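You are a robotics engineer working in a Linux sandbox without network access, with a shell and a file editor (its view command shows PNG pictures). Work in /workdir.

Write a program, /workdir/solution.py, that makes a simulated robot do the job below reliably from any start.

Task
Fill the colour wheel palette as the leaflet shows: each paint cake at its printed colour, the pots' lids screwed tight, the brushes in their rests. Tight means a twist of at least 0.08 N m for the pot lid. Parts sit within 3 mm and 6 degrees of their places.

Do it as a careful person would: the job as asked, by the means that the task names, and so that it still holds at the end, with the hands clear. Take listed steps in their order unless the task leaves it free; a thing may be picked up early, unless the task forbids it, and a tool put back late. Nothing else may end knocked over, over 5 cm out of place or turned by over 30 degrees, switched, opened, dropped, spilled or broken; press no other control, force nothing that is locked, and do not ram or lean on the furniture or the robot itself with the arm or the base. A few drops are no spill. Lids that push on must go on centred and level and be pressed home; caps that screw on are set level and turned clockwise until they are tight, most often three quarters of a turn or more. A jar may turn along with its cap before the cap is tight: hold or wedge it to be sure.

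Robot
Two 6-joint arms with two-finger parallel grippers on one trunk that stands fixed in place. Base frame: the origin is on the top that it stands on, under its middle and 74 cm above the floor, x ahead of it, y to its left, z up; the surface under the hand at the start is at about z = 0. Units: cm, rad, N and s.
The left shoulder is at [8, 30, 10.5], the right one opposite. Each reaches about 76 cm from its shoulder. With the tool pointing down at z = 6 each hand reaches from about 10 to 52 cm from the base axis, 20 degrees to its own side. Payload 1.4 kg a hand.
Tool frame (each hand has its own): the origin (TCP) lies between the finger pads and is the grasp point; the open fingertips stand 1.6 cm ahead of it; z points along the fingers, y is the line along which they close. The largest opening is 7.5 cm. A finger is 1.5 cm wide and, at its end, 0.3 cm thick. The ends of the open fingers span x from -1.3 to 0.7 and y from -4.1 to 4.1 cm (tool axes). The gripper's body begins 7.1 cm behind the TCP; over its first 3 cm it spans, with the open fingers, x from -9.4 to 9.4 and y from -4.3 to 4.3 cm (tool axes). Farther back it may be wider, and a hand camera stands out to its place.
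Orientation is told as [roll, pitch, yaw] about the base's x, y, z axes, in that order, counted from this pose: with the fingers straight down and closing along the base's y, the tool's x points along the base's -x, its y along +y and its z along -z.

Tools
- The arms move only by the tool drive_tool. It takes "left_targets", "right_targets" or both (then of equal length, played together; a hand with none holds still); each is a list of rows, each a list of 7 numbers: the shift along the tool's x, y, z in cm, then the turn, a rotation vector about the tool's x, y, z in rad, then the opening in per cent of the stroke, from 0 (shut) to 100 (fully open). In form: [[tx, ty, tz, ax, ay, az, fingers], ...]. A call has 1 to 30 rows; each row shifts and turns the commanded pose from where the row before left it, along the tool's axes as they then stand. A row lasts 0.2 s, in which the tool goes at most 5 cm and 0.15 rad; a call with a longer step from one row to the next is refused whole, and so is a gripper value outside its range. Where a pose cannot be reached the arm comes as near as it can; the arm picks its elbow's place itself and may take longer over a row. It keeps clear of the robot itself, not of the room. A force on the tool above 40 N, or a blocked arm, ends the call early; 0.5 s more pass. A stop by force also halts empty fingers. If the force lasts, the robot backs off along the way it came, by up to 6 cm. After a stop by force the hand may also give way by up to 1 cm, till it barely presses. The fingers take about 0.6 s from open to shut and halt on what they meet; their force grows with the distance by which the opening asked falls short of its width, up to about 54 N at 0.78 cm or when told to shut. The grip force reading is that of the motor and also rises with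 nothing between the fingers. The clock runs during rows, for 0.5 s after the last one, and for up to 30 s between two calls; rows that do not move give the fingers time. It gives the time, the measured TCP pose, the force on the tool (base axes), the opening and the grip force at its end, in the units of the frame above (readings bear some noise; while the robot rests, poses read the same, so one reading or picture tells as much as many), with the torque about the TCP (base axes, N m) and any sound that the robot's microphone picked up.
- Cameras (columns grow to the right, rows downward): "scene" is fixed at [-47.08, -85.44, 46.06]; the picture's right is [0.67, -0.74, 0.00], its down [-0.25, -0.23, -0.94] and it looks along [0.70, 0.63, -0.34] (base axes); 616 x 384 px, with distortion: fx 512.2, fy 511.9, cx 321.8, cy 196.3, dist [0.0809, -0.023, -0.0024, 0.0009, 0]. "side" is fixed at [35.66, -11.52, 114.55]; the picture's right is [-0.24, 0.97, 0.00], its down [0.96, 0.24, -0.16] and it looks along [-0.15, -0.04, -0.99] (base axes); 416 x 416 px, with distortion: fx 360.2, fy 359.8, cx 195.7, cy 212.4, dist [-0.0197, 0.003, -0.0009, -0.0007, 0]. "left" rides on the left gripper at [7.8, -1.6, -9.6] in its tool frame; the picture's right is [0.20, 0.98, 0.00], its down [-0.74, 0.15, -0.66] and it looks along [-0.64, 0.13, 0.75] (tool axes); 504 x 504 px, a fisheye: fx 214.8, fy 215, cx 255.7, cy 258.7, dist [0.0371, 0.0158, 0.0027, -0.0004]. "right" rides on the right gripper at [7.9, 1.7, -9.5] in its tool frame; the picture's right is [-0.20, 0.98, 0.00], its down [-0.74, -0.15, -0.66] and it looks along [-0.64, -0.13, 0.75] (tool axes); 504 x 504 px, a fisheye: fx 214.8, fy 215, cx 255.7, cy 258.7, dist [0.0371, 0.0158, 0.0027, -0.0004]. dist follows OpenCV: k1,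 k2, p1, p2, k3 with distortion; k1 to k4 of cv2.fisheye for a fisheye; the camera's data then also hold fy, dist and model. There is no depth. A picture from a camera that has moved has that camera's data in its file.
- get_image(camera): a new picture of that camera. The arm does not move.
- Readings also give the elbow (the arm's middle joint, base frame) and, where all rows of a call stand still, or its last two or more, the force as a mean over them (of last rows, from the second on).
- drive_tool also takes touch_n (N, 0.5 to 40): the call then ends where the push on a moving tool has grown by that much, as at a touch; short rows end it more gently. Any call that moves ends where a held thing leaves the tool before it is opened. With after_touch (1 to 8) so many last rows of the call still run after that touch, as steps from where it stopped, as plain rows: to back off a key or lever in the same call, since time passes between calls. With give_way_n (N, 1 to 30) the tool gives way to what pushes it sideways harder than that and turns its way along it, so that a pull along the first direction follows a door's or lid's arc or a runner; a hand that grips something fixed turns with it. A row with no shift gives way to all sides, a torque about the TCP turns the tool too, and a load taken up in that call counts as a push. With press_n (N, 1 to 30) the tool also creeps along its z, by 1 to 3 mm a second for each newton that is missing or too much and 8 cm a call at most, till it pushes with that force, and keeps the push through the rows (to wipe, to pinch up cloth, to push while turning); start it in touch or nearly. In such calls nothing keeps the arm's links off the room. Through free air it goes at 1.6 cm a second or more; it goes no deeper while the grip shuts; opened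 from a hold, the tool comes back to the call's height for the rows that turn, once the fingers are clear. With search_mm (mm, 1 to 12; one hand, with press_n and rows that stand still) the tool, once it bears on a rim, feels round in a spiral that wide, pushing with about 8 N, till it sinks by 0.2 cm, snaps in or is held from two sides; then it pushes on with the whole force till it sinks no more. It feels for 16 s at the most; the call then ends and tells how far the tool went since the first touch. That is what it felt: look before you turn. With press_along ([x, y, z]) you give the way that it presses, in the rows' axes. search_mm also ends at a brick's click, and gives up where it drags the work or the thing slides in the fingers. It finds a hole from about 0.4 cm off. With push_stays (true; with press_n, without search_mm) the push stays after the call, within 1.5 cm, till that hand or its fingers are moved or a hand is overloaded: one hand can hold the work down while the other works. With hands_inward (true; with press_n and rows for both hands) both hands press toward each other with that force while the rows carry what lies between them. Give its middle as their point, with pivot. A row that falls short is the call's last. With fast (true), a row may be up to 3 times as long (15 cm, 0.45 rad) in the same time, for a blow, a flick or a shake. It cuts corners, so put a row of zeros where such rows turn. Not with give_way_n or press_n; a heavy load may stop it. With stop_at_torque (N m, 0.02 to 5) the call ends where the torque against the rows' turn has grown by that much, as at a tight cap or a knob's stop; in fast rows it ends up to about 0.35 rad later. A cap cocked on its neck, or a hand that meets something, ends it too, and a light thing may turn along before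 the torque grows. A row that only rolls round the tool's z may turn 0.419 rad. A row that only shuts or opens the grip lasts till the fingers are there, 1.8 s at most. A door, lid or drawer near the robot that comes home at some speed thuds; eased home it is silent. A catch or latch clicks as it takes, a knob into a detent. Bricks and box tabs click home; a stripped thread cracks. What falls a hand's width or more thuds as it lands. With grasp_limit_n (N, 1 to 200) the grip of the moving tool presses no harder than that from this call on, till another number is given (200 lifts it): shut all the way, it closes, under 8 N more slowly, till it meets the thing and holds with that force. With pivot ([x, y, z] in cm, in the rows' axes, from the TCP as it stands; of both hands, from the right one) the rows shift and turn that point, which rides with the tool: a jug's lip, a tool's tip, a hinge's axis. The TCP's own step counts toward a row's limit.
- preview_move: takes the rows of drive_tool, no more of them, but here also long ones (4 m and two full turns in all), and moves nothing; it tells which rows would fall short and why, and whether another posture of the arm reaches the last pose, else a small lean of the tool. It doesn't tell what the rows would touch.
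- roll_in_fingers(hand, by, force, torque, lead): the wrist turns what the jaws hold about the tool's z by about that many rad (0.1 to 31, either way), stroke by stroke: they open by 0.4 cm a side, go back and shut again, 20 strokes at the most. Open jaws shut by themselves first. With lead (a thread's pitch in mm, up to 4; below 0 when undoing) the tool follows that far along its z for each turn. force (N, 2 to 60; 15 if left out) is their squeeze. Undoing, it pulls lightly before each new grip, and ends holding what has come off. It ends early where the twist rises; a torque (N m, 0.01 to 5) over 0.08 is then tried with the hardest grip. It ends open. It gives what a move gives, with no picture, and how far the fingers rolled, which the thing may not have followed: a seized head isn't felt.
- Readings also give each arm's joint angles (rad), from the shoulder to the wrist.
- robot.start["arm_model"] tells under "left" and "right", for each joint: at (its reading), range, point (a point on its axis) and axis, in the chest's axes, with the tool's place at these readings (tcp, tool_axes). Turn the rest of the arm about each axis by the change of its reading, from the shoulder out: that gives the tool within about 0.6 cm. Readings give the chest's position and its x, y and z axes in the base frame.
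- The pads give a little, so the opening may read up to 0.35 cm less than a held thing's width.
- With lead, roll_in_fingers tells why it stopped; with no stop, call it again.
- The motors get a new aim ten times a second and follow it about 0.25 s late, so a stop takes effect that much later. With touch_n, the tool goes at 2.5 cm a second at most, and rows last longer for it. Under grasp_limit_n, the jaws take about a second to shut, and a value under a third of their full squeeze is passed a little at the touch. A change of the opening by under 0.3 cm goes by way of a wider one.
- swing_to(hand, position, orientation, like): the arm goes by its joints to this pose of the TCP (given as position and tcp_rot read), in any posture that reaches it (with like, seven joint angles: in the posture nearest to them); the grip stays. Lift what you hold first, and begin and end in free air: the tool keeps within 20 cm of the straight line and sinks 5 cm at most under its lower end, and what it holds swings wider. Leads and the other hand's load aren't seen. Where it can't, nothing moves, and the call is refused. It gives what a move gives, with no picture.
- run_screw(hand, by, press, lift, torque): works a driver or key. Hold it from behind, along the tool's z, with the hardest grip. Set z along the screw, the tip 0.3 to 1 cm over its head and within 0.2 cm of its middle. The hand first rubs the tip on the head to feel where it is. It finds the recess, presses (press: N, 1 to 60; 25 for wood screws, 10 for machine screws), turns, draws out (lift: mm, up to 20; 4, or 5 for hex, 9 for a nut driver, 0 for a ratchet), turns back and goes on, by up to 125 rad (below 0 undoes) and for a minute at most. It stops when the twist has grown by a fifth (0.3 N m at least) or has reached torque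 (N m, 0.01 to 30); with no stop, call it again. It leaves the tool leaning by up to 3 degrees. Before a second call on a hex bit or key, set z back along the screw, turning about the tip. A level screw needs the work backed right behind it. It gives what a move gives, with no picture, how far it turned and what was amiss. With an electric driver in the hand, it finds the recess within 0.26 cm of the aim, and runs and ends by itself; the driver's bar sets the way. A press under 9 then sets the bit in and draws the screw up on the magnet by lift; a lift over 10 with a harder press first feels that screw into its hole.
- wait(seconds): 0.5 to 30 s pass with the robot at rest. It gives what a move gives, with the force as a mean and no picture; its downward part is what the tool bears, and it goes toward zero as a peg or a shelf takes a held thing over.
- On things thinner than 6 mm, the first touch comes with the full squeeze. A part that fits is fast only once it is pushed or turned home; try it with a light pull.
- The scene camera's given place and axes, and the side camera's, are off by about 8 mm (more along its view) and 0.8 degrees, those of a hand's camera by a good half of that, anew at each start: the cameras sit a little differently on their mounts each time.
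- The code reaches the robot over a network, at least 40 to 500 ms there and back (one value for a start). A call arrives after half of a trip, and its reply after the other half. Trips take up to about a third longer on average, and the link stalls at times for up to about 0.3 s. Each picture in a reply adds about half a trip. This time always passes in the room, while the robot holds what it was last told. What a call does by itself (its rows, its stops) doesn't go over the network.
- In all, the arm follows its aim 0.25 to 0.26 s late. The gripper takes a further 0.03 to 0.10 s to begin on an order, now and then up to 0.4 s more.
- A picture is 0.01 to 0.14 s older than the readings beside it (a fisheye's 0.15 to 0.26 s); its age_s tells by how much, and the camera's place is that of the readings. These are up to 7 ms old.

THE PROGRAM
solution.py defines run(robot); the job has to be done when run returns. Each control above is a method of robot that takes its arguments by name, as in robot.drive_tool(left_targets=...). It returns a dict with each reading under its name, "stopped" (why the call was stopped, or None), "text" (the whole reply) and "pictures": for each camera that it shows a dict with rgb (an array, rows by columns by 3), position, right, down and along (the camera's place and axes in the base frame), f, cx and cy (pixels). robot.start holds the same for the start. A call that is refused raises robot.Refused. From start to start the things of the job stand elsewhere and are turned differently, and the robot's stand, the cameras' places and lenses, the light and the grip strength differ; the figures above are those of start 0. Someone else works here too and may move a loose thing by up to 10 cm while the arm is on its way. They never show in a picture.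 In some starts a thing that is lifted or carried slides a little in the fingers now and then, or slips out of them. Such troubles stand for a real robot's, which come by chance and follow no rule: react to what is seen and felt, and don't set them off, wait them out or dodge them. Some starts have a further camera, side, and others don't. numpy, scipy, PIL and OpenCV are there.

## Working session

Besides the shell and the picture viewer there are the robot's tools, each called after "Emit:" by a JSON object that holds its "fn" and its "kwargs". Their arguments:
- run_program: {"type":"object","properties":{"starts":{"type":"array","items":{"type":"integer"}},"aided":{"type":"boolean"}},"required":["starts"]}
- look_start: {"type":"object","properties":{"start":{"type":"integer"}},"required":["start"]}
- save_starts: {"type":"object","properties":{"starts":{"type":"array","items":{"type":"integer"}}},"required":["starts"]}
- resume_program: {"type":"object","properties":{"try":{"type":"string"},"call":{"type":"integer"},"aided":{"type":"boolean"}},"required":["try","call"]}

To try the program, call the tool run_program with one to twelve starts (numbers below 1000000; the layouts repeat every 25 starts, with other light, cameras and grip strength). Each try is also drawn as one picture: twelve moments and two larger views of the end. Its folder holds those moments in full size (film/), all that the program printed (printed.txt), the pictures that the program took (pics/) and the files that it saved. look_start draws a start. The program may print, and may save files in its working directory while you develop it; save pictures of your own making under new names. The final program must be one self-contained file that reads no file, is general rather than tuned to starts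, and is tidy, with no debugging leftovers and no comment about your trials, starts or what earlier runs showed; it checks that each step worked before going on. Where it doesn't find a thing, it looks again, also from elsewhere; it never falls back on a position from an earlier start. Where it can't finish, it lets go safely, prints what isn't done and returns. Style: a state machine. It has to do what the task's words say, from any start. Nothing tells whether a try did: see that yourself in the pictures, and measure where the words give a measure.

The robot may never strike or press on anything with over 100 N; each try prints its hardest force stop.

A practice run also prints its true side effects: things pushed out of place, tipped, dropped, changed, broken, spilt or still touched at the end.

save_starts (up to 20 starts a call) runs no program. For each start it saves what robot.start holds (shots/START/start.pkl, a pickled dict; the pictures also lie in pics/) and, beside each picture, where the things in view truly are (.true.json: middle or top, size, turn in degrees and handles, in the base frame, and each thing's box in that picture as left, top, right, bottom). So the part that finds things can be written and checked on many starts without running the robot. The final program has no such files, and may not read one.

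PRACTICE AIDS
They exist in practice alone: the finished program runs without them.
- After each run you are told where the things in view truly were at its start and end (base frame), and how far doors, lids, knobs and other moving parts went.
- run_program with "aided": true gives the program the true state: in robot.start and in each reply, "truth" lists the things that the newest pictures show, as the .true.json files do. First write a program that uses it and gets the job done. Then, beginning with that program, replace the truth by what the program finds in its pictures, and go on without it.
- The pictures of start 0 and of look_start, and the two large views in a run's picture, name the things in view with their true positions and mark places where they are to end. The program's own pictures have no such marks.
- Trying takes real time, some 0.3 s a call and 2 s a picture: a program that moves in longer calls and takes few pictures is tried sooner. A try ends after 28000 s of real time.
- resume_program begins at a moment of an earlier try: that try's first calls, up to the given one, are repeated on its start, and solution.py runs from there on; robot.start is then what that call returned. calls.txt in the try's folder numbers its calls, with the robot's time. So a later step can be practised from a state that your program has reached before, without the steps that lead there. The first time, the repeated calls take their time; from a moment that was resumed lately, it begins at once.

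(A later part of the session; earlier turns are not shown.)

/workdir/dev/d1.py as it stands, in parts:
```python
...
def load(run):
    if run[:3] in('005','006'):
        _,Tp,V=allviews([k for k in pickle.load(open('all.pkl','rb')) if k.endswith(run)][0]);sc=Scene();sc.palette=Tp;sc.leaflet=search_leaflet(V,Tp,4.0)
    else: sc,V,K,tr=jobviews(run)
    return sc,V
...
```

```bash
cd /workdir/dev; python - <<'E'
import pickle
for f in ('probe.pkl','probe1.pkl'):
    P=pickle.load(open(f,'rb'));print(len(P),[type(y) for y in P[0]])
import glob,re
for f in glob.glob('../runs/01[234]*/probe.pkl'):
    P=pickle.load(open(f,'rb'));S={}
    for x in P:
        for y in x:
            if isinstance(y,str): S.setdefault(re.sub(r'-?\d+\.?\d*','#',y)[:50],y)
    for v in list(S.values())[:4]: print(repr(v[:300]))
E
grep -h swing ../runs/014*/trace.txt | cut -c1-300
```

```text
2 [<class 'tuple'>, <class 'tuple'>, <class 'tuple'>, <class 'tuple'>, <class 'tuple'>, <class 'tuple'>, <class 'tuple'>, <class 'tuple'>, <class 'tuple'>, <class 'tuple'>, <class 'tuple'>, <class 'tuple'>, <class 'tuple'>, <class 'tuple'>, <class 'tuple'>, <class 'tuple'>, <class 'tuple'>, <class 'tuple'>, <class 'tuple'>, <class 'tuple'>, <class 'tuple'>, <class 'tuple'>, <class 'tuple'>, <class 'tuple'>, <class 'tuple'>, <class 'tuple'>, <class 'tuple'>, <class 'tuple'>, <class 'tuple'>, <class 'tuple'>, <class 'tuple'>, <class 'tuple'>, <class 'tuple'>, <class 'tuple'>, <class 'tuple'>, <class 'tuple'>, <class 'tuple'>, <class 'tuple'>, <class 'tuple'>, <class 'tuple'>, <class 'tuple'>, <class 'tuple'>, <class 'tuple'>, <class 'tuple'>, <class 'tuple'>, <class 'tuple'>, <class 'tuple'>, <class 'tuple'>, <class 'tuple'>, <class 'tuple'>, <class 'tuple'>, <class 'tuple'>, <class 'tuple'>, <class 'tuple'>,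 <class 'tuple'>, <class 'tuple'>, <class 'tuple'>, <class 'tuple'>, <class 'tuple'>, <class 'tuple'>, <class 'tuple'>, <class 'tuple'>, <class 'tuple'>, <class 'tuple'>, <class 'tuple'>, <class 'tuple'>, <class 'tuple'>, <class 'tuple'>, <class 'tuple'>, <class 'tuple'>, <class 'tuple'>, <class 'tuple'>, <class 'tuple'>, <class 'tuple'>, <class 'tuple'>, <class 'tuple'>, <class 'tuple'>, <class 'tuple'>, <class 'tuple'>, <class 'tuple'>, <class 'tuple'>, <class 'tuple'>, <class 'tuple'>, <class 'tuple'>, <class 'tuple'>, <class 'tuple'>, <class 'tuple'>, <class 'tuple'>, <class 'tuple'>, <class 'tuple'>, <class 'tuple'>, <class 'tuple'>, <class 'tuple'>, <class 'tuple'>, <class 'tuple'>, <class 'tuple'>, <class 'tuple'>, <class 'tuple'>, <class 'tuple'>, <class 'tuple'>, <class 'tuple'>, <class 'tuple'>, <class 'tuple'>, <class 'tuple'>, <class 'tuple'>, <class 'tuple'>, <class 'tuple'>, <class 'tuple'>, <class 'tuple'>, <class 'tuple'>, <class 'tuple'>, <class 'tuple'>, <class 'tuple'>, <class 'tuple'>, <class 'tuple'>, <class 'tuple'>, <class 'tuple'>, <class 'tuple'>, <class 'tuple'>, <class 'tuple'>, <class 'tuple'>, <class 'tuple'>, <class 'tuple'>, <class 'tuple'>, <class 'tuple'>, <class 'tuple'>, <class 'tuple'>, <class 'tuple'>, <class 'tuple'>, <class 'tuple'>, <class 'tuple'>, <class 'tuple'>, <class 'tuple'>, <class 'tuple'>, <class 'tuple'>, <class 'tuple'>, <class 'tuple'>, <class 'tuple'>, <class 'tuple'>, <class 'tuple'>, <class 'tuple'>, <class 'tuple'>, <class 'tuple'>, <class 'tuple'>, <class 'tuple'>, <class 'tuple'>, <class 'tuple'>, <class 'tuple'>, <class 'tuple'>, <class 'tuple'>, <class 'tuple'>, <class 'tuple'>, <class 'tuple'>, <class 'tuple'>, <class 'tuple'>, <class 'tuple'>, <class 'tuple'>, <class 'tuple'>, <class 'tuple'>, <class 'tuple'>,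 <class 'tuple'>, <class 'tuple'>, <class 'tuple'>, <class 'tuple'>, <class 'tuple'>, <class 'tuple'>, <class 'tuple'>, <class 'tuple'>, <class 'tuple'>, <class 'tuple'>, <class 'tuple'>, <class 'tuple'>, <class 'tuple'>, <class 'tuple'>, <class 'tuple'>, <class 'tuple'>, <class 'tuple'>, <class 'tuple'>, <class 'tuple'>, <class 'tuple'>, <class 'tuple'>, <class 'tuple'>, <class 'tuple'>, <class 'tuple'>, <class 'tuple'>, <class 'tuple'>, <class 'tuple'>, <class 'tuple'>, <class 'tuple'>, <class 'tuple'>, <class 'tuple'>, <class 'tuple'>, <class 'tuple'>, <class 'tuple'>, <class 'tuple'>, <class 'tuple'>, <class 'tuple'>, <class 'tuple'>, <class 'tuple'>, <class 'tuple'>, <class 'tuple'>, <class 'tuple'>, <class 'tuple'>, <class 'tuple'>, <class 'tuple'>, <class 'tuple'>, <class 'tuple'>, <class 'tuple'>, <class 'tuple'>, <class 'tuple'>, <class 'tuple'>, <class 'tuple'>, <class 'tuple'>, <class 'tuple'>, <class 'tuple'>, <class 'tuple'>, <class 'tuple'>, <class 'tuple'>, <class 'tuple'>, <class 'tuple'>, <class 'tuple'>, <class 'tuple'>, <class 'tuple'>, <class 'tuple'>, <class 'tuple'>, <class 'tuple'>, <class 'tuple'>, <class 'tuple'>, <class 'tuple'>, <class 'tuple'>, <class 'tuple'>, <class 'tuple'>, <class 'tuple'>, <class 'tuple'>, <class 'tuple'>, <class 'tuple'>, <class 'tuple'>, <class 'tuple'>, <class 'tuple'>, <class 'tuple'>, <class 'tuple'>, <class 'tuple'>, <class 'tuple'>, <class 'tuple'>, <class 'tuple'>, <class 'tuple'>, <class 'tuple'>, <class 'tuple'>, <class 'tuple'>, <class 'tuple'>, <class 'tuple'>, <class 'tuple'>, <class 'tuple'>, <class 'tuple'>, <class 'tuple'>, <class 'tuple'>, <class 'tuple'>, <class 'tuple'>, <class 'tuple'>, <class 'tuple'>, <class 'tuple'>, <class 'tuple'>, <class 'tuple'>, <class 'tuple'>, <class 'tuple'>, <class 'tuple'>,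 <class 'tuple'>, <class 'tuple'>, <class 'tuple'>, <class 'tuple'>, <class 'tuple'>, <class 'tuple'>, <class 'tuple'>, <class 'tuple'>, <class 'tuple'>, <class 'tuple'>, <class 'tuple'>, <class 'tuple'>, <class 'tuple'>, <class 'tuple'>, <class 'tuple'>, <class 'tuple'>, <class 'tuple'>, <class 'tuple'>, <class 'tuple'>, <class 'tuple'>, <class 'tuple'>, <class 'tuple'>, <class 'tuple'>, <class 'tuple'>, <class 'tuple'>, <class 'tuple'>, <class 'tuple'>, <class 'tuple'>, <class 'tuple'>, <class 'tuple'>, <class 'tuple'>, <class 'tuple'>, <class 'tuple'>, <class 'tuple'>, <class 'tuple'>, <class 'tuple'>, <class 'tuple'>, <class 'tuple'>, <class 'tuple'>, <class 'tuple'>, <class 'tuple'>, <class 'tuple'>, <class 'tuple'>, <class 'tuple'>, <class 'tuple'>, <class 'tuple'>, <class 'tuple'>, <class 'tuple'>, <class 'tuple'>, <class 'tuple'>, <class 'tuple'>, <class 'tuple'>, <class 'tuple'>, <class 'tuple'>, <class 'tuple'>, <class 'tuple'>, <class 'tuple'>, <class 'tuple'>, <class 'tuple'>, <class 'tuple'>, <class 'tuple'>, <class 'tuple'>, <class 'tuple'>, <class 'tuple'>, <class 'tuple'>, <class 'tuple'>, <class 'tuple'>, <class 'tuple'>, <class 'tuple'>, <class 'tuple'>, <class 'tuple'>, <class 'tuple'>, <class 'tuple'>, <class 'tuple'>, <class 'tuple'>, <class 'tuple'>, <class 'tuple'>, <class 'tuple'>, <class 'tuple'>, <class 'tuple'>, <class 'tuple'>, <class 'tuple'>, <class 'tuple'>, <class 'tuple'>, <class 'tuple'>, <class 'tuple'>, <class 'tuple'>, <class 'tuple'>, <class 'tuple'>, <class 'tuple'>, <class 'tuple'>, <class 'tuple'>, <class 'tuple'>, <class 'tuple'>, <class 'tuple'>, <class 'tuple'>, <class 'tuple'>, <class 'tuple'>, <class 'tuple'>, <class 'tuple'>, <class 'tuple'>, <class 'tuple'>, <class 'tuple'>, <class 'tuple'>, <class 'tuple'>, <class 'tuple'>,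 <class 'tuple'>, <class 'tuple'>, <class 'tuple'>, <class 'tuple'>, <class 'tuple'>, <class 'tuple'>, <class 'tuple'>, <class 'tuple'>, <class 'tuple'>, <class 'tuple'>, <class 'tuple'>, <class 'tuple'>, <class 'tuple'>, <class 'tuple'>, <class 'tuple'>, <class 'tuple'>, <class 'tuple'>, <class 'tuple'>, <class 'tuple'>, <class 'tuple'>, <class 'tuple'>, <class 'tuple'>, <class 'tuple'>, <class 'tuple'>, <class 'tuple'>, <class 'tuple'>, <class 'tuple'>, <class 'tuple'>, <class 'tuple'>, <class 'tuple'>, <class 'tuple'>, <class 'tuple'>, <class 'tuple'>, <class 'tuple'>, <class 'tuple'>, <class 'tuple'>, <class 'tuple'>, <class 'tuple'>, <class 'tuple'>, <class 'tuple'>, <class 'tuple'>, <class 'tuple'>, <class 'tuple'>, <class 'tuple'>, <class 'tuple'>, <class 'tuple'>, <class 'tuple'>, <class 'tuple'>, <class 'tuple'>, <class 'tuple'>, <class 'tuple'>, <class 'tuple'>, <class 'tuple'>, <class 'tuple'>, <class 'tuple'>, <class 'tuple'>, <class 'tuple'>, <class 'tuple'>, <class 'tuple'>, <class 'tuple'>, <class 'tuple'>, <class 'tuple'>, <class 'tuple'>, <class 'tuple'>, <class 'tuple'>, <class 'tuple'>, <class 'tuple'>, <class 'tuple'>, <class 'tuple'>, <class 'tuple'>, <class 'tuple'>, <class 'tuple'>, <class 'tuple'>, <class 'tuple'>, <class 'tuple'>, <class 'tuple'>, <class 'tuple'>, <class 'tuple'>, <class 'tuple'>, <class 'tuple'>, <class 'tuple'>, <class 'tuple'>, <class 'tuple'>, <class 'tuple'>, <class 'tuple'>, <class 'tuple'>, <class 'tuple'>, <class 'tuple'>, <class 'tuple'>, <class 'tuple'>, <class 'tuple'>, <class 'tuple'>, <class 'tuple'>, <class 'tuple'>, <class 'tuple'>, <class 'tuple'>, <class 'tuple'>, <class 'tuple'>, <class 'tuple'>, <class 'tuple'>, <class 'tuple'>, <class 'tuple'>, <class 'tuple'>, <class 'tuple'>, <class 'tuple'>, <class 'tuple'>,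 <class 'tuple'>, <class 'tuple'>, <class 'tuple'>, <class 'tuple'>, <class 'tuple'>, <class 'tuple'>, <class 'tuple'>, <class 'tuple'>, <class 'tuple'>, <class 'tuple'>, <class 'tuple'>, <class 'tuple'>, <class 'tuple'>, <class 'tuple'>, <class 'tuple'>, <class 'tuple'>, <class 'tuple'>, <class 'tuple'>, <class 'tuple'>, <class 'tuple'>, <class 'tuple'>, <class 'tuple'>, <class 'tuple'>, <class 'tuple'>, <class 'tuple'>, <class 'tuple'>, <class 'tuple'>, <class 'tuple'>, <class 'tuple'>, <class 'tuple'>, <class 'tuple'>, <class 'tuple'>, <class 'tuple'>, <class 'tuple'>, <class 'tuple'>, <class 'tuple'>, <class 'tuple'>, <class 'tuple'>, <class 'tuple'>, <class 'tuple'>, <class 'tuple'>, <class 'tuple'>, <class 'tuple'>, <class 'tuple'>, <class 'tuple'>, <class 'tuple'>, <class 'tuple'>, <class 'tuple'>, <class 'tuple'>, <class 'tuple'>, <class 'tuple'>, <class 'tuple'>, <class 'tuple'>, <class 'tuple'>, <class 'tuple'>, <class 'tuple'>, <class 'tuple'>, <class 'tuple'>, <class 'tuple'>, <class 'tuple'>, <class 'tuple'>, <class 'tuple'>, <class 'tuple'>, <class 'tuple'>, <class 'tuple'>, <class 'tuple'>, <class 'tuple'>, <class 'tuple'>, <class 'tuple'>, <class 'tuple'>, <class 'tuple'>, <class 'tuple'>, <class 'tuple'>, <class 'tuple'>, <class 'tuple'>, <class 'tuple'>, <class 'tuple'>, <class 'tuple'>, <class 'tuple'>, <class 'tuple'>, <class 'tuple'>, <class 'tuple'>, <class 'tuple'>, <class 'tuple'>, <class 'tuple'>, <class 'tuple'>, <class 'tuple'>, <class 'tuple'>, <class 'tuple'>, <class 'tuple'>, <class 'tuple'>, <class 'tuple'>, <class 'tuple'>, <class 'tuple'>, <class 'tuple'>, <class 'tuple'>, <class 'tuple'>, <class 'tuple'>, <class 'tuple'>, <class 'tuple'>, <class 'tuple'>, <class 'tuple'>, <class 'tuple'>, <class 'tuple'>, <class 'tuple'>, <class 'tuple'>]
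2 [<class 'tuple'>, <class 'tuple'>, <class 'tuple'>, <class 'tuple'>, <class 'tuple'>, <class 'tuple'>, <class 'tuple'>, <class 'tuple'>, <class 'tuple'>, <class 'tuple'>, <class 'tuple'>, <class 'tuple'>, <class 'tuple'>, <class 'tuple'>, <class 'tuple'>, <class 'tuple'>, <class 'tuple'>, <class 'tuple'>, <class 'tuple'>, <class 'tuple'>, <class 'tuple'>, <class 'tuple'>, <class 'tuple'>, <class 'tuple'>, <class 'tuple'>, <class 'tuple'>, <class 'tuple'>, <class 'tuple'>, <class 'tuple'>, <class 'tuple'>, <class 'tuple'>, <class 'tuple'>, <class 'tuple'>, <class 'tuple'>, <class 'tuple'>, <class 'tuple'>, <class 'tuple'>, <class 'tuple'>, <class 'tuple'>, <class 'tuple'>, <class 'tuple'>, <class 'tuple'>, <class 'tuple'>, <class 'tuple'>, <class 'tuple'>, <class 'tuple'>, <class 'tuple'>, <class 'tuple'>, <class 'tuple'>, <class 'tuple'>, <class 'tuple'>, <class 'tuple'>, <class 'tuple'>, <class 'tuple'>, <class 'tuple'>, <class 'tuple'>, <class 'tuple'>, <class 'tuple'>, <class 'tuple'>, <class 'tuple'>, <class 'tuple'>, <class 'tuple'>, <class 'tuple'>, <class 'tuple'>, <class 'tuple'>, <class 'tuple'>, <class 'tuple'>, <class 'tuple'>, <class 'tuple'>, <class 'tuple'>, <class 'tuple'>, <class 'tuple'>, <class 'tuple'>, <class 'tuple'>, <class 'tuple'>, <class 'tuple'>, <class 'tuple'>, <class 'tuple'>, <class 'tuple'>, <class 'tuple'>, <class 'tuple'>, <class 'tuple'>, <class 'tuple'>, <class 'tuple'>, <class 'tuple'>, <class 'tuple'>, <class 'tuple'>, <class 'tuple'>, <class 'tuple'>, <class 'tuple'>, <class 'tuple'>, <class 'tuple'>, <class 'tuple'>, <class 'tuple'>, <class 'tuple'>, <class 'tuple'>, <class 'tuple'>, <class 'tuple'>, <class 'tuple'>, <class 'tuple'>, <class 'tuple'>, <class 'tuple'>, <class 'tuple'>, <class 'tuple'>, <class 'tuple'>, <class 'tuple'>,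 <class 'tuple'>, <class 'tuple'>, <class 'tuple'>, <class 'tuple'>, <class 'tuple'>, <class 'tuple'>, <class 'tuple'>, <class 'tuple'>, <class 'tuple'>, <class 'tuple'>, <class 'tuple'>, <class 'tuple'>, <class 'tuple'>, <class 'tuple'>, <class 'tuple'>, <class 'tuple'>, <class 'tuple'>, <class 'tuple'>, <class 'tuple'>, <class 'tuple'>, <class 'tuple'>, <class 'tuple'>, <class 'tuple'>, <class 'tuple'>, <class 'tuple'>, <class 'tuple'>, <class 'tuple'>, <class 'tuple'>, <class 'tuple'>, <class 'tuple'>, <class 'tuple'>, <class 'tuple'>, <class 'tuple'>, <class 'tuple'>, <class 'tuple'>, <class 'tuple'>, <class 'tuple'>, <class 'tuple'>, <class 'tuple'>, <class 'tuple'>, <class 'tuple'>, <class 'tuple'>, <class 'tuple'>, <class 'tuple'>, <class 'tuple'>, <class 'tuple'>, <class 'tuple'>, <class 'tuple'>, <class 'tuple'>, <class 'tuple'>, <class 'tuple'>, <class 'tuple'>, <class 'tuple'>, <class 'tuple'>, <class 'tuple'>, <class 'tuple'>, <class 'tuple'>, <class 'tuple'>, <class 'tuple'>, <class 'tuple'>, <class 'tuple'>, <class 'tuple'>, <class 'tuple'>, <class 'tuple'>, <class 'tuple'>, <class 'tuple'>, <class 'tuple'>, <class 'tuple'>, <class 'tuple'>, <class 'tuple'>, <class 'tuple'>, <class 'tuple'>, <class 'tuple'>, <class 'tuple'>, <class 'tuple'>, <class 'tuple'>, <class 'tuple'>, <class 'tuple'>, <class 'tuple'>, <class 'tuple'>, <class 'tuple'>, <class 'tuple'>, <class 'tuple'>, <class 'tuple'>, <class 'tuple'>, <class 'tuple'>, <class 'tuple'>, <class 'tuple'>, <class 'tuple'>, <class 'tuple'>, <class 'tuple'>, <class 'tuple'>, <class 'tuple'>, <class 'tuple'>, <class 'tuple'>, <class 'tuple'>, <class 'tuple'>, <class 'tuple'>, <class 'tuple'>, <class 'tuple'>, <class 'tuple'>, <class 'tuple'>, <class 'tuple'>, <class 'tuple'>, <class 'tuple'>, <class 'tuple'>,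 <class 'tuple'>, <class 'tuple'>, <class 'tuple'>, <class 'tuple'>, <class 'tuple'>, <class 'tuple'>, <class 'tuple'>, <class 'tuple'>, <class 'tuple'>, <class 'tuple'>, <class 'tuple'>, <class 'tuple'>, <class 'tuple'>, <class 'tuple'>, <class 'tuple'>, <class 'tuple'>, <class 'tuple'>, <class 'tuple'>, <class 'tuple'>, <class 'tuple'>, <class 'tuple'>, <class 'tuple'>, <class 'tuple'>, <class 'tuple'>, <class 'tuple'>, <class 'tuple'>, <class 'tuple'>, <class 'tuple'>, <class 'tuple'>, <class 'tuple'>, <class 'tuple'>, <class 'tuple'>, <class 'tuple'>, <class 'tuple'>, <class 'tuple'>, <class 'tuple'>, <class 'tuple'>, <class 'tuple'>, <class 'tuple'>, <class 'tuple'>, <class 'tuple'>, <class 'tuple'>, <class 'tuple'>, <class 'tuple'>, <class 'tuple'>, <class 'tuple'>, <class 'tuple'>, <class 'tuple'>, <class 'tuple'>, <class 'tuple'>, <class 'tuple'>, <class 'tuple'>, <class 'tuple'>, <class 'tuple'>, <class 'tuple'>, <class 'tuple'>, <class 'tuple'>, <class 'tuple'>, <class 'tuple'>, <class 'tuple'>, <class 'tuple'>, <class 'tuple'>, <class 'tuple'>, <class 'tuple'>, <class 'tuple'>, <class 'tuple'>, <class 'tuple'>, <class 'tuple'>, <class 'tuple'>, <class 'tuple'>, <class 'tuple'>, <class 'tuple'>, <class 'tuple'>, <class 'tuple'>, <class 'tuple'>, <class 'tuple'>, <class 'tuple'>, <class 'tuple'>, <class 'tuple'>, <class 'tuple'>, <class 'tuple'>, <class 'tuple'>, <class 'tuple'>, <class 'tuple'>, <class 'tuple'>, <class 'tuple'>, <class 'tuple'>, <class 'tuple'>, <class 'tuple'>, <class 'tuple'>, <class 'tuple'>, <class 'tuple'>, <class 'tuple'>, <class 'tuple'>, <class 'tuple'>, <class 'tuple'>, <class 'tuple'>, <class 'tuple'>, <class 'tuple'>, <class 'tuple'>, <class 'tuple'>, <class 'tuple'>, <class 'tuple'>, <class 'tuple'>, <class 'tuple'>, <class 'tuple'>,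 <class 'tuple'>, <class 'tuple'>, <class 'tuple'>, <class 'tuple'>, <class 'tuple'>, <class 'tuple'>, <class 'tuple'>, <class 'tuple'>, <class 'tuple'>, <class 'tuple'>, <class 'tuple'>, <class 'tuple'>, <class 'tuple'>, <class 'tuple'>, <class 'tuple'>, <class 'tuple'>, <class 'tuple'>, <class 'tuple'>, <class 'tuple'>, <class 'tuple'>, <class 'tuple'>, <class 'tuple'>, <class 'tuple'>, <class 'tuple'>, <class 'tuple'>, <class 'tuple'>, <class 'tuple'>, <class 'tuple'>, <class 'tuple'>, <class 'tuple'>, <class 'tuple'>, <class 'tuple'>, <class 'tuple'>, <class 'tuple'>, <class 'tuple'>, <class 'tuple'>, <class 'tuple'>, <class 'tuple'>, <class 'tuple'>, <class 'tuple'>, <class 'tuple'>, <class 'tuple'>, <class 'tuple'>, <class 'tuple'>, <class 'tuple'>, <class 'tuple'>, <class 'tuple'>, <class 'tuple'>, <class 'tuple'>, <class 'tuple'>, <class 'tuple'>, <class 'tuple'>, <class 'tuple'>, <class 'tuple'>, <class 'tuple'>, <class 'tuple'>, <class 'tuple'>, <class 'tuple'>, <class 'tuple'>, <class 'tuple'>, <class 'tuple'>, <class 'tuple'>, <class 'tuple'>, <class 'tuple'>, <class 'tuple'>, <class 'tuple'>, <class 'tuple'>, <class 'tuple'>, <class 'tuple'>, <class 'tuple'>, <class 'tuple'>, <class 'tuple'>, <class 'tuple'>, <class 'tuple'>, <class 'tuple'>, <class 'tuple'>, <class 'tuple'>, <class 'tuple'>, <class 'tuple'>, <class 'tuple'>, <class 'tuple'>, <class 'tuple'>, <class 'tuple'>, <class 'tuple'>, <class 'tuple'>, <class 'tuple'>, <class 'tuple'>, <class 'tuple'>, <class 'tuple'>, <class 'tuple'>, <class 'tuple'>, <class 'tuple'>, <class 'tuple'>, <class 'tuple'>, <class 'tuple'>, <class 'tuple'>, <class 'tuple'>, <class 'tuple'>, <class 'tuple'>, <class 'tuple'>, <class 'tuple'>, <class 'tuple'>, <class 'tuple'>, <class 'tuple'>, <class 'tuple'>, <class 'tuple'>,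 <class 'tuple'>, <class 'tuple'>, <class 'tuple'>, <class 'tuple'>, <class 'tuple'>, <class 'tuple'>, <class 'tuple'>, <class 'tuple'>, <class 'tuple'>, <class 'tuple'>, <class 'tuple'>, <class 'tuple'>, <class 'tuple'>, <class 'tuple'>, <class 'tuple'>, <class 'tuple'>, <class 'tuple'>, <class 'tuple'>, <class 'tuple'>, <class 'tuple'>, <class 'tuple'>, <class 'tuple'>, <class 'tuple'>, <class 'tuple'>, <class 'tuple'>, <class 'tuple'>, <class 'tuple'>, <class 'tuple'>, <class 'tuple'>, <class 'tuple'>, <class 'tuple'>, <class 'tuple'>, <class 'tuple'>, <class 'tuple'>, <class 'tuple'>, <class 'tuple'>, <class 'tuple'>, <class 'tuple'>, <class 'tuple'>, <class 'tuple'>, <class 'tuple'>, <class 'tuple'>, <class 'tuple'>, <class 'tuple'>, <class 'tuple'>, <class 'tuple'>, <class 'tuple'>, <class 'tuple'>, <class 'tuple'>, <class 'tuple'>, <class 'tuple'>, <class 'tuple'>, <class 'tuple'>, <class 'tuple'>, <class 'tuple'>, <class 'tuple'>, <class 'tuple'>, <class 'tuple'>, <class 'tuple'>, <class 'tuple'>, <class 'tuple'>, <class 'tuple'>, <class 'tuple'>, <class 'tuple'>, <class 'tuple'>, <class 'tuple'>, <class 'tuple'>, <class 'tuple'>, <class 'tuple'>, <class 'tuple'>, <class 'tuple'>, <class 'tuple'>, <class 'tuple'>, <class 'tuple'>, <class 'tuple'>, <class 'tuple'>, <class 'tuple'>, <class 'tuple'>, <class 'tuple'>, <class 'tuple'>, <class 'tuple'>, <class 'tuple'>, <class 'tuple'>, <class 'tuple'>, <class 'tuple'>, <class 'tuple'>, <class 'tuple'>, <class 'tuple'>, <class 'tuple'>, <class 'tuple'>, <class 'tuple'>, <class 'tuple'>, <class 'tuple'>, <class 'tuple'>, <class 'tuple'>, <class 'tuple'>, <class 'tuple'>, <class 'tuple'>, <class 'tuple'>, <class 'tuple'>, <class 'tuple'>, <class 'tuple'>, <class 'tuple'>, <class 'tuple'>, <class 'tuple'>, <class 'tuple'>,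 <class 'tuple'>, <class 'tuple'>, <class 'tuple'>, <class 'tuple'>, <class 'tuple'>, <class 'tuple'>, <class 'tuple'>, <class 'tuple'>, <class 'tuple'>, <class 'tuple'>, <class 'tuple'>, <class 'tuple'>, <class 'tuple'>, <class 'tuple'>, <class 'tuple'>, <class 'tuple'>, <class 'tuple'>, <class 'tuple'>, <class 'tuple'>, <class 'tuple'>, <class 'tuple'>, <class 'tuple'>, <class 'tuple'>, <class 'tuple'>, <class 'tuple'>, <class 'tuple'>, <class 'tuple'>, <class 'tuple'>, <class 'tuple'>, <class 'tuple'>, <class 'tuple'>, <class 'tuple'>, <class 'tuple'>, <class 'tuple'>, <class 'tuple'>, <class 'tuple'>, <class 'tuple'>, <class 'tuple'>, <class 'tuple'>, <class 'tuple'>, <class 'tuple'>, <class 'tuple'>, <class 'tuple'>, <class 'tuple'>, <class 'tuple'>, <class 'tuple'>, <class 'tuple'>, <class 'tuple'>, <class 'tuple'>, <class 'tuple'>, <class 'tuple'>, <class 'tuple'>, <class 'tuple'>, <class 'tuple'>, <class 'tuple'>, <class 'tuple'>, <class 'tuple'>, <class 'tuple'>, <class 'tuple'>, <class 'tuple'>, <class 'tuple'>, <class 'tuple'>, <class 'tuple'>, <class 'tuple'>, <class 'tuple'>, <class 'tuple'>, <class 'tuple'>, <class 'tuple'>, <class 'tuple'>, <class 'tuple'>, <class 'tuple'>, <class 'tuple'>, <class 'tuple'>, <class 'tuple'>, <class 'tuple'>, <class 'tuple'>, <class 'tuple'>, <class 'tuple'>, <class 'tuple'>, <class 'tuple'>, <class 'tuple'>, <class 'tuple'>, <class 'tuple'>, <class 'tuple'>, <class 'tuple'>, <class 'tuple'>, <class 'tuple'>, <class 'tuple'>, <class 'tuple'>, <class 'tuple'>, <class 'tuple'>, <class 'tuple'>, <class 'tuple'>, <class 'tuple'>, <class 'tuple'>, <class 'tuple'>, <class 'tuple'>, <class 'tuple'>, <class 'tuple'>, <class 'tuple'>, <class 'tuple'>, <class 'tuple'>, <class 'tuple'>, <class 'tuple'>, <class 'tuple'>, <class 'tuple'>,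 <class 'tuple'>, <class 'tuple'>, <class 'tuple'>, <class 'tuple'>, <class 'tuple'>, <class 'tuple'>, <class 'tuple'>, <class 'tuple'>, <class 'tuple'>, <class 'tuple'>, <class 'tuple'>, <class 'tuple'>, <class 'tuple'>, <class 'tuple'>, <class 'tuple'>, <class 'tuple'>, <class 'tuple'>, <class 'tuple'>, <class 'tuple'>, <class 'tuple'>, <class 'tuple'>, <class 'tuple'>, <class 'tuple'>, <class 'tuple'>, <class 'tuple'>, <class 'tuple'>, <class 'tuple'>, <class 'tuple'>, <class 'tuple'>, <class 'tuple'>, <class 'tuple'>, <class 'tuple'>, <class 'tuple'>, <class 'tuple'>, <class 'tuple'>, <class 'tuple'>, <class 'tuple'>, <class 'tuple'>, <class 'tuple'>, <class 'tuple'>, <class 'tuple'>, <class 'tuple'>, <class 'tuple'>, <class 'tuple'>, <class 'tuple'>, <class 'tuple'>, <class 'tuple'>, <class 'tuple'>, <class 'tuple'>, <class 'tuple'>, <class 'tuple'>, <class 'tuple'>, <class 'tuple'>, <class 'tuple'>, <class 'tuple'>, <class 'tuple'>, <class 'tuple'>, <class 'tuple'>, <class 'tuple'>, <class 'tuple'>, <class 'tuple'>, <class 'tuple'>, <class 'tuple'>, <class 'tuple'>, <class 'tuple'>, <class 'tuple'>, <class 'tuple'>, <class 'tuple'>, <class 'tuple'>, <class 'tuple'>]
'every row is in reach'
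"right hand would fall short: row 26, 27, 28, 29, 30 (row 26: the arm would meet the robot's body; short by 0.7 cm and 0.0 rad; no clear posture reaches the last pose from here)"
"right hand would fall short: row 29, 30 (row 29: the arm would meet the robot's body; short by 1.4 cm and 0.035 rad; no clear posture reaches the last pose from here)"
"right hand would fall short: row 12, 13, 14, 15, 16, 17, 18, 19, 20, 21, 22, 23, 24, 25, 26, 27, 28, 29, 30 (row 12: the arm would meet the robot's body; short by 0.8 cm and 0.0 rad; no clear posture reaches the last pose from here; it does with the tool turned by [-0.209, 0.454, 0.14] rad about the"
"right hand would fall short: row 22, 23, 24, 25, 26, 27, 28, 29, 30 (row 22: the arm would meet the robot's body; short by 1.6 cm and 0.035 rad; another posture of the arm reaches the last pose)"
'every row is in reach'
"right hand would fall short: row 25, 26, 27, 28, 29, 30 (row 25: the arm would meet the robot's body; short by 0.9 cm and 0.035 rad; no clear posture reaches the last pose from here)"
"right hand would fall short: row 26, 27, 28, 29, 30 (row 26: the arm would meet the robot's body; short by 0.4 cm and 0.0 rad; no clear posture reaches the last pose from here; it does with the tool turned by [0.244, 0.0, -0.105] rad about the base axes)"
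```

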